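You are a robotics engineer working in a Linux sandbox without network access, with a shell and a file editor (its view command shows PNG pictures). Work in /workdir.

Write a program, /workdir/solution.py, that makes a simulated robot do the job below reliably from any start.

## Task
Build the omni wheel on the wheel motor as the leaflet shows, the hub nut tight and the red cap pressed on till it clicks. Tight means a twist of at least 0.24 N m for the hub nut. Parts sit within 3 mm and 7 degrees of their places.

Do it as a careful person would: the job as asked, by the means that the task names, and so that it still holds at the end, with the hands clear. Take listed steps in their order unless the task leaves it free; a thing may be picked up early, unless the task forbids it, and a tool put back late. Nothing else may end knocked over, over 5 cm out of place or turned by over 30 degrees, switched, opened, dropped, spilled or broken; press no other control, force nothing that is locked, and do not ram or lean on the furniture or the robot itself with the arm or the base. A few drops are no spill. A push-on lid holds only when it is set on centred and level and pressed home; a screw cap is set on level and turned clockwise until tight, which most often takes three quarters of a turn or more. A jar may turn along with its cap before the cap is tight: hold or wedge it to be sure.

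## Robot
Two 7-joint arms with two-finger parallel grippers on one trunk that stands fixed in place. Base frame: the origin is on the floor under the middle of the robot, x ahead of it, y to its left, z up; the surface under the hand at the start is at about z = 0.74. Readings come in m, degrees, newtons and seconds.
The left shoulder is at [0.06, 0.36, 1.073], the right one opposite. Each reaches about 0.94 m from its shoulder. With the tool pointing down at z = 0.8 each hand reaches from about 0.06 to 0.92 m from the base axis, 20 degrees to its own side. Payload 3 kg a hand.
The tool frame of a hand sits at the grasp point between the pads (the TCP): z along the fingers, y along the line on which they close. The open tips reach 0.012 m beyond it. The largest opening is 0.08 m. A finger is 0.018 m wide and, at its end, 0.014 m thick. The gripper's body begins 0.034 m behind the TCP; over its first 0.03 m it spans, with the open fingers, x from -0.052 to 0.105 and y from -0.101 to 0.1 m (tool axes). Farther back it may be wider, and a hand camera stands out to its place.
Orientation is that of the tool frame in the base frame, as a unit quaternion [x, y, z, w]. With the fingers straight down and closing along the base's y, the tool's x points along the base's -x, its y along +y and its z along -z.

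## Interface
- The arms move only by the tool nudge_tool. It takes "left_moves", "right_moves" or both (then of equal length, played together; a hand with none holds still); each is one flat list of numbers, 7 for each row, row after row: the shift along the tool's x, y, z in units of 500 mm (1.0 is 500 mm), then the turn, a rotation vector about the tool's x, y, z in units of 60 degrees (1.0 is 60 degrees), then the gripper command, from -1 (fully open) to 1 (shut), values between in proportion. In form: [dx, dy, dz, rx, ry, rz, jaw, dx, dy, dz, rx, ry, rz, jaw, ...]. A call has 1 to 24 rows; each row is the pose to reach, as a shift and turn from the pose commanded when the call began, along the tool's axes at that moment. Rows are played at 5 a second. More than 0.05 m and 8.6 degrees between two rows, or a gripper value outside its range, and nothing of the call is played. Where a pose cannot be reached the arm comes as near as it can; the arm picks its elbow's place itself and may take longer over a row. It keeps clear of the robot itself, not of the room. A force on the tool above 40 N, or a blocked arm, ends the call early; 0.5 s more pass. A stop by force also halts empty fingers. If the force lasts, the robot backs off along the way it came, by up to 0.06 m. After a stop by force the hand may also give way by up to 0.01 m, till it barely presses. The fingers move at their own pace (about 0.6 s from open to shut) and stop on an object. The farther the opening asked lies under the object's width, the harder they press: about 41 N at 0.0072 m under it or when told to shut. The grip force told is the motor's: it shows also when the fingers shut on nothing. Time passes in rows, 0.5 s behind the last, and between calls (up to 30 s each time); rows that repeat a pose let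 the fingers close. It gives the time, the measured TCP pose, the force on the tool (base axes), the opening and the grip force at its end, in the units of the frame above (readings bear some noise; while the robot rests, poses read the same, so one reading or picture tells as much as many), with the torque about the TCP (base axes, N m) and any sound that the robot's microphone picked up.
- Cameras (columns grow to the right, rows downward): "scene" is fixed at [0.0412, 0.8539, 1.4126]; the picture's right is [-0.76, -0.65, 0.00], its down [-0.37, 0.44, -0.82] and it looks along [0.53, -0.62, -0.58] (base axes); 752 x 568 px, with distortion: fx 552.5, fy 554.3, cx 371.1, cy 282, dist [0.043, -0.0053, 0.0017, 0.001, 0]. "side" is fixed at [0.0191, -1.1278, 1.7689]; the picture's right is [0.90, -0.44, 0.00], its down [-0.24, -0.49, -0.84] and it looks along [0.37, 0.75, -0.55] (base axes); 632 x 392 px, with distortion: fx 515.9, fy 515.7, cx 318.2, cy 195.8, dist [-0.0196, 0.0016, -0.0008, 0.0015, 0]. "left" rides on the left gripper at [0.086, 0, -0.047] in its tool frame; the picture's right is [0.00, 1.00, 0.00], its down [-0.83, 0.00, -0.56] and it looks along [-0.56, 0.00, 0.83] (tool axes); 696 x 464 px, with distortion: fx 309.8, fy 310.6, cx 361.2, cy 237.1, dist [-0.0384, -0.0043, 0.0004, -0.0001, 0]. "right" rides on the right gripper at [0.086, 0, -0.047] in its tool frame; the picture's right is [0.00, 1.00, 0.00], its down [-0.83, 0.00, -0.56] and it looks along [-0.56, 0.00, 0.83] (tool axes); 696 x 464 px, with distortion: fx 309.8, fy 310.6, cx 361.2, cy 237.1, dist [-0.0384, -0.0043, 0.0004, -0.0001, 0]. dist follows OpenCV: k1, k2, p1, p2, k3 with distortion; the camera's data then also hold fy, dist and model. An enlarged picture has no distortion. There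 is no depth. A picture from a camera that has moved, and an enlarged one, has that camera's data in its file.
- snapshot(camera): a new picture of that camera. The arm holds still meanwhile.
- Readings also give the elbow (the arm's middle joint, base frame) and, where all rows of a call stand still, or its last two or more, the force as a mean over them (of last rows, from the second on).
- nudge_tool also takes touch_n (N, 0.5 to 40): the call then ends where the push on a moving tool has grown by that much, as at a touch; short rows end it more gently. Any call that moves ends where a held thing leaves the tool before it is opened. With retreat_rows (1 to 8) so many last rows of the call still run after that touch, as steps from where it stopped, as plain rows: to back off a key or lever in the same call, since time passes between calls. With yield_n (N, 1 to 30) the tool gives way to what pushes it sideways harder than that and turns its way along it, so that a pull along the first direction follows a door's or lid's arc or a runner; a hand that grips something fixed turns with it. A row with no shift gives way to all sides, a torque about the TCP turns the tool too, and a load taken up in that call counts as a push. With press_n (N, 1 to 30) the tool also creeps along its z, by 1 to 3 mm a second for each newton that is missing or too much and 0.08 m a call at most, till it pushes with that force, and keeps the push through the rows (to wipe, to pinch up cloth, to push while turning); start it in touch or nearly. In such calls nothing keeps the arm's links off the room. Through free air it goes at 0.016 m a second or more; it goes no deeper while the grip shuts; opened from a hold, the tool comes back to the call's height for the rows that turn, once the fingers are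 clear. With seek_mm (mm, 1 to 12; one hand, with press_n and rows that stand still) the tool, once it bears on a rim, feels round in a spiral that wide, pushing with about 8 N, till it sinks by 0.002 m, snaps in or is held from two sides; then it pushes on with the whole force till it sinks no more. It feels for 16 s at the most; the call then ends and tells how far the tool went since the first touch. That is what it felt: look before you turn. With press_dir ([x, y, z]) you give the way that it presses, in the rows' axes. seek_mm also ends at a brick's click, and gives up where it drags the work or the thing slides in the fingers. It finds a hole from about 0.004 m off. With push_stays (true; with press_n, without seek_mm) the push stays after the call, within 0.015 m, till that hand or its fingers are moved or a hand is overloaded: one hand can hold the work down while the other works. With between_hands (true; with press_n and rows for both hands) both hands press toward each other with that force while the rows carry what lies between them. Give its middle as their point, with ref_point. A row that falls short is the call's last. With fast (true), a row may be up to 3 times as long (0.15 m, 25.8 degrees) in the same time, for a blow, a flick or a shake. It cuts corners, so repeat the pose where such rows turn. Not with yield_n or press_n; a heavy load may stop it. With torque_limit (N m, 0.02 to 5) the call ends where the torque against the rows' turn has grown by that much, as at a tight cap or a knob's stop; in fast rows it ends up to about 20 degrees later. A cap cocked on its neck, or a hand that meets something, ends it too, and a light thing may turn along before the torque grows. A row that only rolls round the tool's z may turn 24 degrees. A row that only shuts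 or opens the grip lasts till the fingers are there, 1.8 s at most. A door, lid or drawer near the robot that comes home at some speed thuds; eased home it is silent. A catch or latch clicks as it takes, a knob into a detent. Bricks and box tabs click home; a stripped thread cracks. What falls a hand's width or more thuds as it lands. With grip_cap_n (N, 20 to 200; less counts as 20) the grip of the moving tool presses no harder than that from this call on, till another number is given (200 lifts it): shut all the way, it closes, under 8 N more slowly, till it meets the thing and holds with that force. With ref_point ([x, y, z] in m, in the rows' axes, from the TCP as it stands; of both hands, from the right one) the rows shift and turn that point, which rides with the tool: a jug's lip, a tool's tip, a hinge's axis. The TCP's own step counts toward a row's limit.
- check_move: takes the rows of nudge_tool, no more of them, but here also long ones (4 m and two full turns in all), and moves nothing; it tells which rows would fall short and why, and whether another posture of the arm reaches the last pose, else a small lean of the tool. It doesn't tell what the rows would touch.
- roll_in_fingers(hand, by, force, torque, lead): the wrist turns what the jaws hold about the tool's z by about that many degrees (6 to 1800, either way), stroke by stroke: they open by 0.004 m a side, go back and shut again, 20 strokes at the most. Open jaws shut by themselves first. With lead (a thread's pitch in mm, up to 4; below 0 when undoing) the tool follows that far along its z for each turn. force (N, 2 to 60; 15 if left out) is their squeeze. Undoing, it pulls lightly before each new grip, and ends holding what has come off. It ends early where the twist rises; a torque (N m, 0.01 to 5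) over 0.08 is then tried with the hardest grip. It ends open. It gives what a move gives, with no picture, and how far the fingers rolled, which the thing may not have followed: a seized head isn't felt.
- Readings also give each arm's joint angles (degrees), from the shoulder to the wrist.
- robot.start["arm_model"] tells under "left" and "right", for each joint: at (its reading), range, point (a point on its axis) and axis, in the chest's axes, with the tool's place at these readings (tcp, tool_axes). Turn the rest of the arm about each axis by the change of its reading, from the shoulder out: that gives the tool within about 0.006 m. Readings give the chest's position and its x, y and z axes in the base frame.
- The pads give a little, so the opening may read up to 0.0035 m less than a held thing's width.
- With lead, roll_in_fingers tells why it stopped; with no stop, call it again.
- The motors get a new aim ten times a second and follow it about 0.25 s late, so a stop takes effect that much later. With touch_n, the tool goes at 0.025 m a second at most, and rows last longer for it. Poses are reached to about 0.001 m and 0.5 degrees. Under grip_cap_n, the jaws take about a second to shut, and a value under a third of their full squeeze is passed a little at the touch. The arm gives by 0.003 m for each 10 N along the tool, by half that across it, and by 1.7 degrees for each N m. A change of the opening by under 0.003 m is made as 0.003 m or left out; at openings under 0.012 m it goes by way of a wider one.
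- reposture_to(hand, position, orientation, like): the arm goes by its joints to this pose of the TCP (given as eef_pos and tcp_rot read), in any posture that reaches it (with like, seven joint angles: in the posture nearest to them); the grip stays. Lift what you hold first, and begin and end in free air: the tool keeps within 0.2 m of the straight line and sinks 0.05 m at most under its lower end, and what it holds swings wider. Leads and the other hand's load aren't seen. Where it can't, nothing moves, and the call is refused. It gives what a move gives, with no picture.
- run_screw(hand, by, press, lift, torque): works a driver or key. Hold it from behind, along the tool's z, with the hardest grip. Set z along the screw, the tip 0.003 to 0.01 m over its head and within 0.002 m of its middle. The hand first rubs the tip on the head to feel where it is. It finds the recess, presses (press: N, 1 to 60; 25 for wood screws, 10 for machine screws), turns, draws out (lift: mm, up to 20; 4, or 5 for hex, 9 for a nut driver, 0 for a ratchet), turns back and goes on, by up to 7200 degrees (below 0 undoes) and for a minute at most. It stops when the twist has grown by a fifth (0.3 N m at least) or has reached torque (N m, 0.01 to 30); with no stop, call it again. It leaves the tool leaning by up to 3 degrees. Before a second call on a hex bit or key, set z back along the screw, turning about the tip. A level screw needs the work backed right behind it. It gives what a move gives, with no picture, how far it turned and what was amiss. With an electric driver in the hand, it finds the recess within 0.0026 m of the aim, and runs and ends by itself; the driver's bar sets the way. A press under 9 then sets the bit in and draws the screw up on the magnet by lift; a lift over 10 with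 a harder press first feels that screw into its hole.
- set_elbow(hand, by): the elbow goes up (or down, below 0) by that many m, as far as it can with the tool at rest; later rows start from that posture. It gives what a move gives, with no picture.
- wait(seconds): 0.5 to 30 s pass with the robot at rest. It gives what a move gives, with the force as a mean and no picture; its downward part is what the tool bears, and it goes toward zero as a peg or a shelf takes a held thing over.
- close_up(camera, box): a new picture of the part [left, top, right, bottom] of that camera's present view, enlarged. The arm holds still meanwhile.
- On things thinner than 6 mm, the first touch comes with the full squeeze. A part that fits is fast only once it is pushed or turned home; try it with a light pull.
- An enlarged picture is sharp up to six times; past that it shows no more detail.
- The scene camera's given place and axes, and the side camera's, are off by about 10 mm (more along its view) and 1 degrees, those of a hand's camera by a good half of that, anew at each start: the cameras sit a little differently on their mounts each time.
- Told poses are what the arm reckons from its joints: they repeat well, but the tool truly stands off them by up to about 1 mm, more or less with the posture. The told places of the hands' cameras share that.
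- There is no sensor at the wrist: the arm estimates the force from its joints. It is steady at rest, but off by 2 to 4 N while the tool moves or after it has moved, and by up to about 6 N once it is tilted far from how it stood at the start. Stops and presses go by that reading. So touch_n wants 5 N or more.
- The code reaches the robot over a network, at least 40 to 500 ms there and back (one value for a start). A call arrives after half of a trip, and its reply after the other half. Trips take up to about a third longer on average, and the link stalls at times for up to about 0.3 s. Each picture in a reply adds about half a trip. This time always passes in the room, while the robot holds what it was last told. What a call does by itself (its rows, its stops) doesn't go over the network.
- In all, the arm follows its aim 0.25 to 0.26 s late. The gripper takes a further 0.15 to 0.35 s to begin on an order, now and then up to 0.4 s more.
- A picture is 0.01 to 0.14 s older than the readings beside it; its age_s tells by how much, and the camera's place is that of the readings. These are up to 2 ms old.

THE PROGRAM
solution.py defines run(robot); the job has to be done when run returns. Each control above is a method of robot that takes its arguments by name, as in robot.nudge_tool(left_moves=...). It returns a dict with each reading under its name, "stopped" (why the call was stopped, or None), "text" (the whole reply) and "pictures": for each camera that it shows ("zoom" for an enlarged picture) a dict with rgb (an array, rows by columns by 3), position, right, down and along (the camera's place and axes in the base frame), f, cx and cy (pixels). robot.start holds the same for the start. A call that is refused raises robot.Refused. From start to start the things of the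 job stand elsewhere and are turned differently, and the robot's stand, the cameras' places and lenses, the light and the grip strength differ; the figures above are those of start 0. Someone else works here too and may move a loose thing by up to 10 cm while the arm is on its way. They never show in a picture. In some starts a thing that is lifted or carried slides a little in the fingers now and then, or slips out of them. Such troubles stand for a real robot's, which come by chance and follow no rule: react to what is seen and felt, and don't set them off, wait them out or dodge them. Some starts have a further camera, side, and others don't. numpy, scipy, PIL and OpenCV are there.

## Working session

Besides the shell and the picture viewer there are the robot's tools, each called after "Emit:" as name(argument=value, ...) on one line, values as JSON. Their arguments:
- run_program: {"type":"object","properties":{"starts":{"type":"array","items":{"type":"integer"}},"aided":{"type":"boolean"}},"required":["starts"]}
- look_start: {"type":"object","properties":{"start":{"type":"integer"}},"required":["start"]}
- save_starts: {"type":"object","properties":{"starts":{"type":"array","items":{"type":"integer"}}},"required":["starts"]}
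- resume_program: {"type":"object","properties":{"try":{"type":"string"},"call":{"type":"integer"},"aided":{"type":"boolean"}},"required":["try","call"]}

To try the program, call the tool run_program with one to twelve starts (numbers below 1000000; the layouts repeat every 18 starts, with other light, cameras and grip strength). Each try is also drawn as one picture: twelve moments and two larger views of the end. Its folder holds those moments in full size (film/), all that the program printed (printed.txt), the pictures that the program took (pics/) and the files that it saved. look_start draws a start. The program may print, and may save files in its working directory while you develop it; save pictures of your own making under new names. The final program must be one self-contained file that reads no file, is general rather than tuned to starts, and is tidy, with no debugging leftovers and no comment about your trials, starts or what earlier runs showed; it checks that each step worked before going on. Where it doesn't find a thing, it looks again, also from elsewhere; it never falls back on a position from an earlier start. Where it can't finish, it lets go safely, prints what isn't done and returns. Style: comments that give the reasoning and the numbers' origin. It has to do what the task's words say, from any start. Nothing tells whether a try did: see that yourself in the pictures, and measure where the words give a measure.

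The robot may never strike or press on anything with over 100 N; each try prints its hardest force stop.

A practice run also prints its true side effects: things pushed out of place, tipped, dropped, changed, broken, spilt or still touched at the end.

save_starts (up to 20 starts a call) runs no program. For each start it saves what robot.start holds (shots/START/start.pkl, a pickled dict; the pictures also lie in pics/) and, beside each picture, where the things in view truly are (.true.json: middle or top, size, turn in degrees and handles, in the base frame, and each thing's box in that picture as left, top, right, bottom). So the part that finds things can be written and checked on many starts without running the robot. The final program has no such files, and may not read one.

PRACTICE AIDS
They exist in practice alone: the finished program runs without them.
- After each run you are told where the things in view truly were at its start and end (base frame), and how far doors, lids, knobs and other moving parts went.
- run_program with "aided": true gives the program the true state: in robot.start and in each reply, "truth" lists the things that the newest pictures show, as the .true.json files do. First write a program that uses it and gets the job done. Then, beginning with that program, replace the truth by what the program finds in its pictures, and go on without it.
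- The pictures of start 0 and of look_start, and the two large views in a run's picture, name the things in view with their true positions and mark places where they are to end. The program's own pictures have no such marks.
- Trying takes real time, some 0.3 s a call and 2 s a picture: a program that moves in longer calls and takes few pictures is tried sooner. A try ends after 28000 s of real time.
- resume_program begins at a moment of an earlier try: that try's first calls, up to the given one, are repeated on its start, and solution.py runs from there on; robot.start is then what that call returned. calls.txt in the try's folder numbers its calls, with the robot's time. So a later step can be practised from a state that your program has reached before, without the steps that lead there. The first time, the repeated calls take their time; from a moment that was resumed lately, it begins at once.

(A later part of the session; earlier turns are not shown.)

```bash
cd /workdir && ls && ls dev runs && wc -l src/*.py && cat src/a_base.py src/b_shape.py src/c_parts.py
```

```text
dev
pics
runs
shots
solution.py
src
start0
dev:
ba0.py
ba1.py
common.py
feas.py
geo1.py
geo2.py
geo3.py
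geo4.py
lib0.py
main_cal.py
meas0.py
rec.py
s.png
sheet.py
sheet_left0.png
sheet_left1.png
sheet_right0.png
sheet_right1.png
sheet_scene0.png
sheet_scene1.png
t.py

runs:
002_start0
003_start0
004_start0
005_start0
005_start1
005_start13
005_start15
005_start2
005_start3
   74 src/a_base.py
  111 src/b_shape.py
  126 src/c_parts.py
  196 src/d_fit.py
  100 src/e_find.py
  211 src/f_arm.py
  818 total
import cv2
import numpy as np
from scipy.spatial.transform import Rotation

MM = 0.001
UP = np.array([0.0, 0.0, 1.0])


# --------------------------------------------------------------------------
# Poses: 4 x 4 matrices, lengths in metres, angles in degrees
# --------------------------------------------------------------------------

def pose(axes=None, at=(0, 0, 0)):
    T = np.eye(4)
    if axes is not None:
        T[:3, :3] = axes
    T[:3, 3] = at
    return T


def shift(x=0.0, y=0.0, z=0.0):
    return pose(at=(x, y, z))


def turn(axis, degrees):
    c, s = np.cos(np.radians(degrees)), np.sin(np.radians(degrees))
    i, j = {"x": (1, 2), "y": (2, 0), "z": (0, 1)}[axis]
    T = np.eye(4)
    T[i, i], T[i, j], T[j, i], T[j, j] = c, -s, s, c
    return T


def inv(T):
    return pose(T[:3, :3].T, -T[:3, :3].T @ T[:3, 3])


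def carry(T, points):
    return np.asarray(points) @ T[:3, :3].T + T[:3, 3]


def raised(T, height):
    return shift(z=height) @ T


def unit(v):
    return v / np.maximum(np.linalg.norm(v, axis=-1, keepdims=True), 1e-12)


def nudged(T, step):
    """T after a shift and a turn (rotation vector, radians) about its origin, in the outer axes."""
    return pose(Rotation.from_rotvec(step[3:]).as_matrix() @ T[:3, :3], T[:3, 3] + step[:3])


def step_between(A, B):
    """The step for which nudged(A, step) is B."""
    return np.r_[B[:3, 3] - A[:3, 3], Rotation.from_matrix(B[:3, :3] @ A[:3, :3].T).as_rotvec()]


def apart(A, B):
    """Distance and angle between two poses."""
    step = step_between(A, B)
    return np.linalg.norm(step[:3]), np.degrees(np.linalg.norm(step[3:]))


def heading(v):
    return np.degrees(np.arctan2(v[1], v[0]))


def angle_between(a, b):
    return np.degrees(np.arccos(np.clip(unit(a) @ unit(b), -1, 1)))


def wrapped(degrees):
    return (degrees + 180) % 360 - 180


# --------------------------------------------------------------------------
# Shapes: the edges that a thing shows and the convex solids that hide them
# --------------------------------------------------------------------------

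class Shape:
    """Built in millimetres, kept in metres. `spacing` is the gap between edge samples."""

    def __init__(self, spacing=2.0):
        self.spacing = spacing
        self.points = np.zeros((0, 3))
        self.tangents = np.zeros((0, 3))
        self.cones = []   # (frame, heights, radii, slope): their outline depends on the eye
        self.solids = []  # rows (normal, offset); inside where normal . p < offset in every row

    def _edge(self, points, tangents, frame):
        frame = np.eye(4) if frame is None else frame
        self.points = np.r_[self.points, carry(frame, points * MM)]
        self.tangents = np.r_[self.tangents, unit(tangents) @ frame[:3, :3].T]

    def _fractions(self, length, least=2):
        n = max(least, int(length / self.spacing + 0.37))
        return (np.arange(n) + 0.5) / n

    def line(self, a, b, frame=None):
        a, b = np.array(a, float), np.array(b, float)
        t = self._fractions(np.linalg.norm(b - a))[:, None]
        self._edge(a + t * (b - a), np.tile(b - a, (len(t), 1)), frame)
        return self

    def ring(self, radius, z, x=0.0, y=0.0, frame=None):
        a = 2 * np.pi * self._fractions(2 * np.pi * radius, 16)
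        self._edge(np.c_[x + radius * np.cos(a), y + radius * np.sin(a), np.full(len(a), z)],
                   np.c_[-np.sin(a), np.cos(a), np.zeros(len(a))], frame)
        return self

    def solid(self, corners, z0, z1, frame=None):
        """A prism over an anticlockwise convex polygon, without edges."""
        frame = np.eye(4) if frame is None else frame
        corners = np.array(corners, float) * MM
        along = unit(np.roll(corners, -1, 0) - corners)
        normals = np.r_[np.c_[along[:, 1], -along[:, 0], np.zeros(len(along))], [UP, -UP]]
        offsets = np.r_[(normals[:-2, :2] * corners).sum(1), z1 * MM, -z0 * MM]
        normals = normals @ frame[:3, :3].T
        self.solids.append(np.c_[normals, offsets + normals @ frame[:3, 3]])
        return self

    def outline(self, corners, heights, frame=None):
        """An open polygon's edges at each of the heights."""
        for z in heights:
            for a, b in zip(corners, corners[1:]):
                self.line((*a, z), (*b, z), frame)
        return self

    def box(self, x0, x1, y0, y1, z0, z1, edges_at=(), frame=None):
        corners = [(x0, y0), (x1, y0), (x1, y1), (x0, y1)]
        return self.solid(corners, z0, z1, frame).outline(corners + corners[:1], edges_at, frame)

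    def lathe(self, profile, frame=None):
        """A round body from (radius, z) pairs with rising z."""
        a = np.arange(16) * np.pi / 8
        for (r0, z0), (r1, z1) in zip(profile, profile[1:]):
            t = self._fractions(z1 - z0)
            self.cones.append((np.eye(4) if frame is None else frame, (z0 + t * (z1 - z0)) * MM,
                               (r0 + t * (r1 - r0)) * MM, (r1 - r0) / (z1 - z0)))
            self.solid(min(r0, r1) * np.c_[np.cos(a), np.sin(a)], z0, z1, frame)
        return self

    def add(self, other, frame, edges=True):
        if edges:
            self._edge(other.points / MM, other.tangents, frame)
            self.cones += [(frame @ own, *rest) for own, *rest in other.cones]
        for planes in other.solids:
            normals = planes[:, :3] @ frame[:3, :3].T
            self.solids.append(np.c_[normals, planes[:, 3] + normals @ frame[:3, 3]])
        return self

    def edges_from(self, eye):
        """Sharp edges and the outlines of round bodies, for an eye in the shape's own frame."""
        points, tangents = [self.points], [self.tangents]
        for frame, z, r, slope in self.cones:
            e = carry(inv(frame), eye)
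            graze = (r[0] + slope * (e[2] - z[0])) / max(np.hypot(e[0], e[1]), 1e-9)
            if abs(graze) < 0.95:
                for a in np.arctan2(e[1], e[0]) + np.arccos(graze) * np.array([1, -1]):
                    along = frame[:3, :3] @ unit(np.array([slope * np.cos(a), slope * np.sin(a), 1]))
                    points.append(carry(frame, np.c_[r * np.cos(a), r * np.sin(a), z]))
                    tangents.append(np.tile(along, (len(z), 1)))
        return np.concatenate(points), np.concatenate(tangents)

    def hides(self, points, eye):
        """Which points lie behind a solid. Solids shrink by 0.1 mm so as not to hide their own edges."""
        hidden = np.zeros(len(points), bool)
        for planes in self.solids:
            out_point = points @ planes[:, :3].T - planes[:, 3] + 0.1 * MM
            out_eye = planes[:, :3] @ eye - planes[:, 3] + 0.1 * MM
            rows = np.flatnonzero(~hidden & ~((out_point > 0) & (out_eye > 0)).any(1))
            out_point = out_point[rows]
            crossing = out_point / (out_point - out_eye + 1e-15)
            enter = np.where(out_point > 0, crossing, 0).max(1)
            leave = np.where(out_eye > 0, crossing, 1).min(1)
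            hidden[rows] = enter < leave
        return hidden

    def distance(self, points):
        """A lower bound of each point's distance from the solids, negative inside."""
        least = np.full(len(points), np.inf)
        for planes in self.solids:
            least = np.minimum(least, (points @ planes[:, :3].T - planes[:, 3]).max(1))
        return least


# --------------------------------------------------------------------------
# The kit and the hand. Sizes in mm, triangulated from enlarged pictures.
# A thing's origin is the middle of its underside, z up; rollers and dowels
# have theirs in the centre, z along the axis. x runs through the dowel holes.
# --------------------------------------------------------------------------

FLANGE_TOP = 51.5
THREAD_START = 107.3
SHAFT_TOP = 138.0
DOWEL_RADIUS_ON_HUB = 19.0
DOWEL_HALF = 28.0
ROLLER_CIRCLE = 62.1    # from the shaft to a roller's axis
ROLLER_RADIUS = 11.0
PLATE_HEIGHT = {"blue plate": 11.7, "white plate": 21.7, "orange plate": 14.0}
FIRST_SPOKE = {"blue plate": 0, "white plate": 30, "orange plate": 30}  # of the top star, degrees from x
RING_HEIGHT = {"spacer": 9.0, "nut": 13.0, "cap": 20.0}
RING_WIDTH = {"spacer": 28.0, "nut": 33.5, "cap": 21.0}


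def motor_shape():
    shape = Shape(2.5).box(-54.8, 54.8, -54.8, 54.8, 0, 8, edges_at=(0, 8))
    for x in (-44, 44):
        for y in (-44, 44):
            shape.ring(4, 8.6, x, y)
    shape.lathe([(31.8, 8), (31.8, 34)]).ring(31.8, 8)
    shape.lathe([(27.9, 37.8), (27.9, FLANGE_TOP)]).ring(27.9, 37.8).ring(27.9, FLANGE_TOP)
    for side in (-1, 1):
        shape.ring(4.2, FLANGE_TOP, side * DOWEL_RADIUS_ON_HUB)
    shape.lathe([(6, FLANGE_TOP), (6, THREAD_START)]).ring(6, THREAD_START)
    return shape.lathe([(4.9, THREAD_START + 1), (4.9, SHAFT_TOP - 1)]).ring(3.8, SHAFT_TOP)


def add_star(shape, first, z0, z1, notched):
    """Six spokes: a 9 mm neck, then a head whose sides run along the 38 mm gap for a roller."""
    def by_gap(out, side):
        return tuple(carry(turn("z", 30), [out, -side, 0])[:2])

    def mirrored(corners):
        return [(x, -y) for x, y in corners]

    root, knee, corner, tip = (28.65, 4.47), by_gap(42.2, 19.2), by_gap(69.4, 19.2), (72.05, 0)
    notch = [by_gap(59.2, 19.2), by_gap(59.2, 24.9), by_gap(65, 24.9), by_gap(65, 19.2)] if notched else []
    for k in range(6):
        frame = turn("z", first + 60 * k)
        for corners, z in (([root, knee, corner, tip], z0), ([root, knee, *notch, corner, tip], z1)):
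            shape.outline(corners, [z], frame).outline(mirrored(corners), [z], frame)
        shape.box(25, 50, -4.47, 4.47, z0, z1, frame=frame)
        shape.solid([*mirrored([knee, corner]), tip, corner, knee], z0, z1, frame)


def plate_shape(name):
    top = PLATE_HEIGHT[name]
    shape = Shape().lathe([(29, 0), (29, top)]).ring(29, 0).ring(29, top).ring(6.4, top)
    for side in (-1, 1):
        shape.ring(4.5, top, side * DOWEL_RADIUS_ON_HUB)
    if name != "orange plate":  # a thick star with notches for the rollers' pins
        add_star(shape, FIRST_SPOKE[name], top - 11.7, top, True)
    if name != "blue plate":    # a thin star that closes the notches of the plate below
        add_star(shape, 0 if name == "white plate" else 30, 0, 4, False)
    return shape


def roller_shape():
    shape = Shape(1.2).lathe([(ROLLER_RADIUS - 2.3 * t * t, 18 * t) for t in np.linspace(-1, 1, 7)])
    shape.lathe([(2, -23.7), (2, -18)]).lathe([(2, 18), (2, 23.7)])
    return shape.ring(8.7, -18).ring(8.7, 18).ring(1.7, -23.9).ring(1.7, 23.9)


def dowel_shape():
    shape = Shape(1.2).lathe([(4, 1.2 - DOWEL_HALF), (4, DOWEL_HALF - 1.2)])
    for end in (-1, 1):
        shape.ring(4, end * (DOWEL_HALF - 1.2)).ring(2.9, end * DOWEL_HALF)
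    return shape


def ring_shape(name, bore):
    radius, top = RING_WIDTH[name] / 2, RING_HEIGHT[name]
    return Shape(1.2).lathe([(radius, 0), (radius, top)]).ring(radius, 0.3).ring(radius, top - 0.2).ring(bore, top)


def cap_shape():
    radius, top = RING_WIDTH["cap"] / 2, RING_HEIGHT["cap"]
    return Shape(1.2).lathe([(radius, 0), (radius, top - 3)]).ring(radius, 0.2).ring(radius - 0.6, top - 1.4)


def rack_shape():
    shape = Shape(4).box(-66, 66, -129.6, 129.6, 0, 4.8, edges_at=(0, 4.8))
    for x in (-56.2, -11.8, 11.8, 56.2):
        shape.box(x - 3, x + 3, -129.6, 129.6, 4.8, 20.5, edges_at=[20.5])
    return shape


def block_shape():
    return Shape().box(-42, 42, -20, 20, 0, 19.6, edges_at=(0, 4.2, 19.6)).ring(4.8, 19.6, -22).ring(4.8, 19.6, 22)


def leaflet_shape():
    """An A3 sheet at 60 degrees, with the wedge under it; the origin is at its foot, x behind."""
    shape = Shape(6).outline([(300, 210), (0, 210), (0, -210), (300, -210)], [0], shift(z=4 * MM) @ turn("y", -60))
    return shape.solid([(-2, 0), (165, 0), (155, 272)], -210, 210, turn("x", 90))


SHAPES = {"motor": motor_shape(), "rack": rack_shape(), "block": block_shape(), "leaflet": leaflet_shape(),
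          "roller": roller_shape(), "dowel": dowel_shape(), "cap": cap_shape(),
          "spacer": ring_shape("spacer", 6.4), "nut": ring_shape("nut", 5.2),
          **{name: plate_shape(name) for name in PLATE_HEIGHT}}
RACK_PLACES = [shift(x * MM, (k - 2.5) * 42 * MM, 19.3 * MM) @ turn("y", 90) for k in range(6) for x in (-34, 34)]
BLOCK_PLACES = [shift(x * MM, 0, (4 + DOWEL_HALF) * MM) for x in (-22, 22)]

# The hand camera's told pose in the tool frame.
CAMERA_MOUNT = shift(0.0858, 0, -0.0467) @ turn("y", -34.24) @ turn("z", 90)
FINGERTIP = 12.2 * MM  # beyond the TCP


def both_fingers(finger, opening):
    return Shape().add(finger, shift(y=opening / 2)).add(finger, turn("z", 180) @ shift(y=opening / 2))


def finger_solids(opening, margin=1.0):
    """What the fingers hide from a camera, in the tool frame."""
    across = pose(np.array([[0, 0, 1], [1, 0, 0], [0, 1, 0]]))  # polygons in (y, z), drawn out along x
    finger = Shape().box(-8.8 - margin, 8.8 + margin, -margin / 2, 14.5 + margin, -6 - margin, 12.2 + margin / 2)
    finger.solid([(7, -5), (17, -25), (17, -40), (28, -40), (28, -24), (17, -4)], -11, 11, across)
    return both_fingers(finger, opening)
```

```bash
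cd /workdir && cat src/d_fit.py src/e_find.py
```

```text
# --------------------------------------------------------------------------
# Fitting shapes to pictures
# --------------------------------------------------------------------------

class View:
    """An undistorted picture with its camera's pose (x right, y down, z along)."""

    def __init__(self, picture, mount_error=None):
        self.f, self.centre = picture["f"], np.array([picture["cx"], picture["cy"]])
        self.rgb = np.ascontiguousarray(picture["rgb"])
        self.size = np.array(self.rgb.shape[1::-1])
        if picture.get("dist") is not None:
            ideal = np.array([[self.f, 0, self.centre[0]], [0, self.f, self.centre[1]], [0, 0, 1]])
            lens = ideal.copy()
            lens[1, 1] = picture.get("fy", self.f)
            maps = cv2.initUndistortRectifyMap(lens, np.array(picture["dist"], float), None, ideal,
                                               tuple(self.size.tolist()), cv2.CV_32FC1)
            self.rgb = cv2.remap(self.rgb, *maps, cv2.INTER_CUBIC, borderMode=cv2.BORDER_REPLICATE)
        axes = Rotation.from_matrix(np.c_[picture["right"], picture["down"], picture["along"]])
        self.told = pose(axes.as_matrix(), picture["position"])
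        self.camera = self.told if mount_error is None else self.told @ mount_error
        self.blinds = []  # (shape, pose) of what is known to stand in the way
        self._slopes = None

    @property
    def eye(self):
        return self.camera[:3, 3]

    def project(self, points):
        local = (np.asarray(points) - self.eye) @ self.camera[:3, :3]
        depth = np.maximum(local[..., 2], 1e-3)
        return self.f * local[..., :2] / depth[..., None] + self.centre, depth

    def inside(self, pixels, margin=4):
        return ((pixels > margin) & (pixels < self.size - 1 - margin)).all(-1)

    def sees(self, points, blinds=()):
        seen = self.inside(self.project(points)[0])
        for shape, T in [*self.blinds, *blinds]:
            back = inv(T)
            seen[seen] = ~shape.hides(carry(back, points[seen]), carry(back, self.eye))
        return seen

    def slopes(self):
        """Gradients (x, y) of brightness and two hues, in units of the picture's own grain.

        Dividing by the light round about makes an edge in a shadow count like one in full light."""
        if self._slopes is None:
            fine = cv2.GaussianBlur(self.rgb.astype(np.float32), (0, 0), 1.0)
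            light = cv2.GaussianBlur(fine, (0, 0), 10) + 25
            mix = np.float32([[0.33, 0.34, 0.33], [0.5, 0, -0.5], [-0.25, 0.5, -0.25]])
            gx, gy = (cv2.transform(cv2.Sobel(fine, cv2.CV_32F, *d, scale=0.125) / light, mix)
                      for d in ((1, 0), (0, 1)))
            grain = 1.5 * np.median(np.abs(gx[::3, ::3]), axis=(0, 1)) + 0.0012
            self._slopes = gx / grain, gy / grain
        return self._slopes


def sample(image, pixels):
    """Bilinear look-up of a two-dimensional array of pixel positions."""
    return cv2.remap(image, np.asarray(pixels, np.float32), None, cv2.INTER_LINEAR)


def visible_edges(shape, T, view, blinds=()):
    """The shape's edge samples that the view can see: points, pixels, normals, pixels a metre."""
    points, tangents = shape.edges_from(carry(inv(T), view.eye))
    points, tangents = carry(T, points), tangents @ T[:3, :3].T
    seen = view.sees(points, [*blinds, (shape, T)])
    points, tangents = points[seen], tangents[seen]
    pixels, depth = view.project(points)
    along = unit(view.project(points + 1e-4 * tangents)[0] - pixels)
    return points, pixels, np.c_[-along[:, 1], along[:, 0]], view.f / depth


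def match_edges(view, pixels, normals, reach):
    """For each sample the offset of the best picture edge along its normal, and a weight 0..1."""
    span = int(min(2 * reach.max(), 60)) + 2
    offsets = np.arange(-span, span + 1.0)
    along = np.c_[normals[:, 1], -normals[:, 0]]
    line = pixels[:, None] + offsets[:, None] * normals[:, None]
    gx, gy = (sum(sample(g, line + side * along[:, None]) for side in (-2, 0, 2)) / 3
              for g in view.slopes())
    nx, ny = normals[:, 0, None, None], normals[:, 1, None, None]
    across = np.linalg.norm(gx * nx + gy * ny, axis=2)
    skew = np.linalg.norm(gy * nx - gx * ny, axis=2)[:, 1:-1]
    before, here, after = across[:, :-2], across[:, 1:-1], across[:, 2:]
    # An edge is a peak of 2.5 grains or more that runs the model's way within about 27 degrees.
    peak = (here >= before) & (here > after) & (here > 2.5) & (here > 2 * skew)
    merit = peak * np.sqrt(here) * np.exp(-0.5 * (offsets[1:-1] / reach[:, None]) ** 2)
    best = np.arange(len(pixels)), merit.argmax(1)
    before, here, after = before[best], here[best], after[best]
    fine = 0.5 * (after - before) / np.maximum(2 * here - before - after, 1e-6)
    return (offsets[1:-1][best[1]] + np.clip(fine, -0.5, 0.5),
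            (merit[best] > 0.1) * np.minimum(here / 8, 1))


def edge_equations(shape, T, view, blinds, reach):
    """One round of matching: points, d(offset)/d(point), offsets (px), weights, pixels a metre."""
    points, pixels, normals, scale = visible_edges(shape, T, view, blinds)
    if not len(points):
        return points, points, scale, scale, scale
    offset, weight = match_edges(view, pixels, normals, np.maximum(reach * scale, 1.2))
    lean = ((pixels - view.centre) * normals).sum(1) / view.f
    return points, (np.c_[normals, -lean] * scale[:, None]) @ view.camera[:3, :3].T, offset, weight, scale


def robust_solve(rows, offset, weight, width, so_far):
    """The step that explains the offsets, outliers beyond `width` fading out (Cauchy).

    The unknowns are scaled so that `so_far` plus the step is expected within one.
    Neighbouring samples share their errors, so each counts a quarter."""
    step = np.zeros(rows.shape[1])
    for _ in range(6):
        w = 0.25 * weight / (width ** 2 + (offset - rows @ step) ** 2)
        step = np.linalg.solve((rows.T * w) @ rows + np.eye(len(step)), (rows.T * w) @ offset - so_far)
    return step


def leeway(shifts, turns, axes=None):
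    """How far a pose may be off: mm along and degrees about the given axes."""
    spread = np.diag(np.r_[np.multiply(shifts, MM), np.radians(turns)])
    return spread if axes is None else np.kron(np.eye(2), axes[:3, :3]) @ spread


def edge_support(shape, T, views, blinds=(), within=0.35 * MM):
    """The share of the shape's visible edges that the pictures bear out."""
    hits = []
    for view in views:
        _, _, offset, weight, scale = edge_equations(shape, T, view, blinds, within)
        hits.append((weight > 0) & (np.abs(offset) < np.maximum(within * scale, 1.0)))
    hits = np.concatenate(hits)
    return hits.sum() / max(len(hits), 20)


def fit(shape, T, views, spread, blinds=(), reach=2 * MM):
    """The pose near T whose edges lie on the pictures', and its edge support."""
    total = np.zeros(6)
    for size in np.geomspace(reach, 0.3 * MM, 6):
        points, pull, offset, weight, scale = map(np.concatenate, zip(
            *(edge_equations(shape, T, view, blinds, size) for view in views)))
        if len(points) < 8:
            return T, 0.0
        rows = np.c_[pull, np.cross(points - T[:3, 3], pull)] @ spread
        step = robust_solve(rows, offset, weight, np.maximum(0.5 * size * scale, 0.5), total)
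        total += step
        T = nudged(T, spread @ step)
    return T, edge_support(shape, T, views, blinds)


def edge_maps(view, blur):
    """For eight directions, how much of an edge lies within about `blur` pixels of each pixel."""
    gx, gy = view.slopes()
    xx, xy, yy = (gx * gx).sum(2), (gx * gy).sum(2), (gy * gy).sum(2)
    strength = np.clip((np.sqrt(xx + yy) - 3) / 8, 0, 1)
    direction = np.arctan2(2 * xy, xx - yy)
    maps = []
    for k in range(8):
        agree = np.clip((np.cos(direction - k * np.pi / 4) - 0.6) / 0.3, 0, 1)
        grown = cv2.dilate(np.float32(strength * agree), np.ones((2 * int(blur / 2) + 1,) * 2, np.uint8))
        maps.append(cv2.GaussianBlur(grown, (0, 0), max(blur / 2, 0.5)))
    return np.array(maps)


def sweep(shape, guesses, shifts, grid, view, blinds=(), keep=3):
    """The best few of all guesses moved by all shifts, by the edges near them. `grid`: their spacing."""
    maps = edge_maps(view, 0.7 * grid * view.f / view.project(guesses[0][:3, 3])[1].clip(0.04))
    ranked = []
    for T in guesses:
        points, _, normals, _ = visible_edges(shape, T, view, blinds)
        if len(points) < 8:
            continue
        thin = slice(None, None, len(points) // 250 + 1)
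        kind = np.rint(np.arctan2(normals[thin, 1], normals[thin, 0]) * 8 / np.pi).astype(int) % 8
        pixels = view.project(points[thin] + shifts[:, None])[0]
        u, v = np.moveaxis(np.rint(pixels).clip(0, view.size - 1).astype(int), 2, 0)
        merit = (maps[kind, v, u] * view.inside(pixels)).sum(1) / (len(kind) + 10)
        for _ in range(keep):
            best = merit.argmax()
            ranked.append((merit[best], shift(*shifts[best]) @ T))
            merit[np.linalg.norm(shifts - shifts[best], axis=1) < 2.5 * grid] = 0
    return [T for _, T in sorted(ranked, key=lambda item: -item[0])[:keep]]


def disc_of_shifts(radius, grid, axes=np.eye(3)[:2]):
    line = np.arange(-int(radius / grid), int(radius / grid) + 1) * grid
    flat = np.stack(np.meshgrid(line, line), -1).reshape(-1, 2)
    return flat[np.linalg.norm(flat, axis=1) <= radius + 1e-9] @ axes


def search(shape, guesses, shifts, grid, view, spread, blinds=(), keep=3):
    """Sweep, then fit the best few; the winner's pose and edge support."""
    fits = [fit(shape, T, [view], spread, blinds, grid)
            for T in sweep(shape, guesses, shifts, grid, view, blinds, keep)]
    return max(fits, key=lambda found: found[1], default=(guesses[0], 0.0))


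# --------------------------------------------------------------------------
# Finding things on the bench by their hue
# --------------------------------------------------------------------------

# Hues are log(red / green) and log(blue / green), less the bench top's own. That takes
# out both the light and the camera's cast. The last number is how far a hue may stray.
BENCH_HUE = (0.0, 0.0, 0.09)
GREY = (-0.09, 0.24, 0.11)
HUES = {"blue plate": (-0.55, 0.76, 0.25), "orange plate": (0.58, -0.57, 0.25),
        "nut": (0.17, -0.75, 0.28), "cap": (1.0, 0.12, 0.35)}

# Per thing: the height (mm) of the face that shows most, half its length and width (one
# number: a radius), and the turn after which it looks the same.
FOOTPRINTS = {"motor": (8, (55, 55), 180), "rack": (15, (64, 130), 180), "block": (16, (42, 20), 180),
              "blue plate": (10, (72,), 180), "white plate": (14, (72,), 180), "orange plate": (5, (72,), 180),
              "spacer": (8, (14,), 0), "nut": (9, (17,), 0), "cap": (12, (11,), 0)}
BENCH_GRID = 4 * MM
BENCH_X, BENCH_Y = np.arange(0.16, 1.1, BENCH_GRID), np.arange(-0.8, 0.9, BENCH_GRID)  # within the arms' reach


def hue_picture(view):
    log = np.log(cv2.GaussianBlur(view.rgb.astype(np.float32), (0, 0), 1.0) + 6)
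    return log[..., ::2] - log[..., 1:2]


def bench_points(z):
    return np.stack(np.meshgrid(BENCH_X, BENCH_Y, [z], indexing="ij"), -1)[:, :, 0]


def bench_hue(view, bench_z):
    """The hue that most of the bench's middle has in this camera."""
    points = bench_points(bench_z)[::3, ::3].reshape(-1, 3)
    points = points[(np.abs(points[:, 0] - 0.6) < 0.2) & (np.abs(points[:, 1] - 0.1) < 0.5)]
    return np.median(sample(hue_picture(view), view.project(points[view.sees(points)])[0][None])[0], axis=0)


def likeness(hues, model):
    """0..1, near 1 within the model's stray and near 0 beyond twice that."""
    return np.exp(-0.25 * (((hues - model[:2]) ** 2).sum(-1) / model[2] ** 2) ** 2).astype(np.float32)


def footprint(half, yaw, grown):
    reach = int((np.linalg.norm(half) + 20) * MM / BENCH_GRID)
    line = np.arange(-reach, reach + 1) * BENCH_GRID / MM
    flat = np.stack(np.meshgrid(line, line, indexing="ij"), -1) @ turn("z", yaw)[:2, :2]
    if len(half) == 1:
        return np.float32(np.linalg.norm(flat, axis=2) <= half[0] + grown)
    return np.float32((np.abs(flat) <= np.add(half, grown)).all(2))


def patches(view, hues, model, z, half, most=4):
    """Where a patch of this hue and size lies at height z, with other hues round it: (merit, x, y, yaw)."""
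    points = bench_points(z)
    seen = view.sees(points[::2, ::2].reshape(-1, 3)).reshape(points[::2, ::2].shape[:2])
    seen = cv2.resize(np.float32(seen), points.shape[1::-1])
    own = sample(likeness(hues, model), view.project(points)[0]) * seen
    yaws = [0] if len(half) == 1 else np.arange(0, 180, 7.5)
    merits = []
    for yaw in yaws:
        inner = footprint(half, yaw, 0)
        rim = footprint(half, yaw, 16) - footprint(half, yaw, 5)
        merits.append(cv2.filter2D(own, -1, inner / inner.sum())
                      * cv2.filter2D(0.5 + 0.5 * seen - own, -1, rim / rim.sum()) ** 2)
    merit, best_yaw = np.max(merits, axis=0), np.argmax(merits, axis=0)
    found = []
    while len(found) < most and merit.max() > 0.1:
        cell = np.unravel_index(merit.argmax(), merit.shape)
        found.append((float(merit[cell]), *points[cell][:2], yaws[best_yaw[cell]]))
        merit[np.linalg.norm(points - points[cell], axis=2) < (max(half) + 8) * MM] = 0
    return found


def candidates(name, view, hues, bench_z):
    """Rough poses of the thing standing on the bench, with their merits."""
    height, half, _ = FOOTPRINTS[name]
    return [(merit, shift(x, y, bench_z) @ turn("z", yaw))
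            for merit, x, y, yaw in patches(view, hues, HUES.get(name, GREY), bench_z + height * MM, half)]


def pin_down(name, shape, rough, view, radius, spread, blinds=()):
    """Search round a rough pose on the bench, through all turns that its footprint leaves open."""
    _, half, period = FOOTPRINTS[name]
    if len(half) == 1:
        yaws = np.arange(0, 60, 3) if period else [0]
    else:
        yaws = np.arange(-12, 13, 3) if name != "rack" else np.arange(-6, 7, 1.5)
    grid = (1.5 if max(half) < 30 else 2.5) * MM
    T, support = search(shape, [rough @ turn("z", yaw) for yaw in yaws], disc_of_shifts(radius, grid), grid,
                        view, spread, blinds)
    # A star repeats every 60 degrees and the motor's foot every 90; the two dowel holes settle it.
    if name in PLATE_HEIGHT or name == "motor":
        holes = Shape(1.0)
        for side in (-1, 1):
            holes.ring(4.4, PLATE_HEIGHT.get(name, FLANGE_TOP), side * DOWEL_RADIUS_ON_HUB)
        T = max((T @ turn("z", yaw) for yaw in ((0, 90) if name == "motor" else (0, 60, 120))),
                key=lambda T: edge_support(holes, T, [view], within=0.8 * MM))
        T, support = fit(shape, T, [view], spread, blinds)
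    return T, support
```

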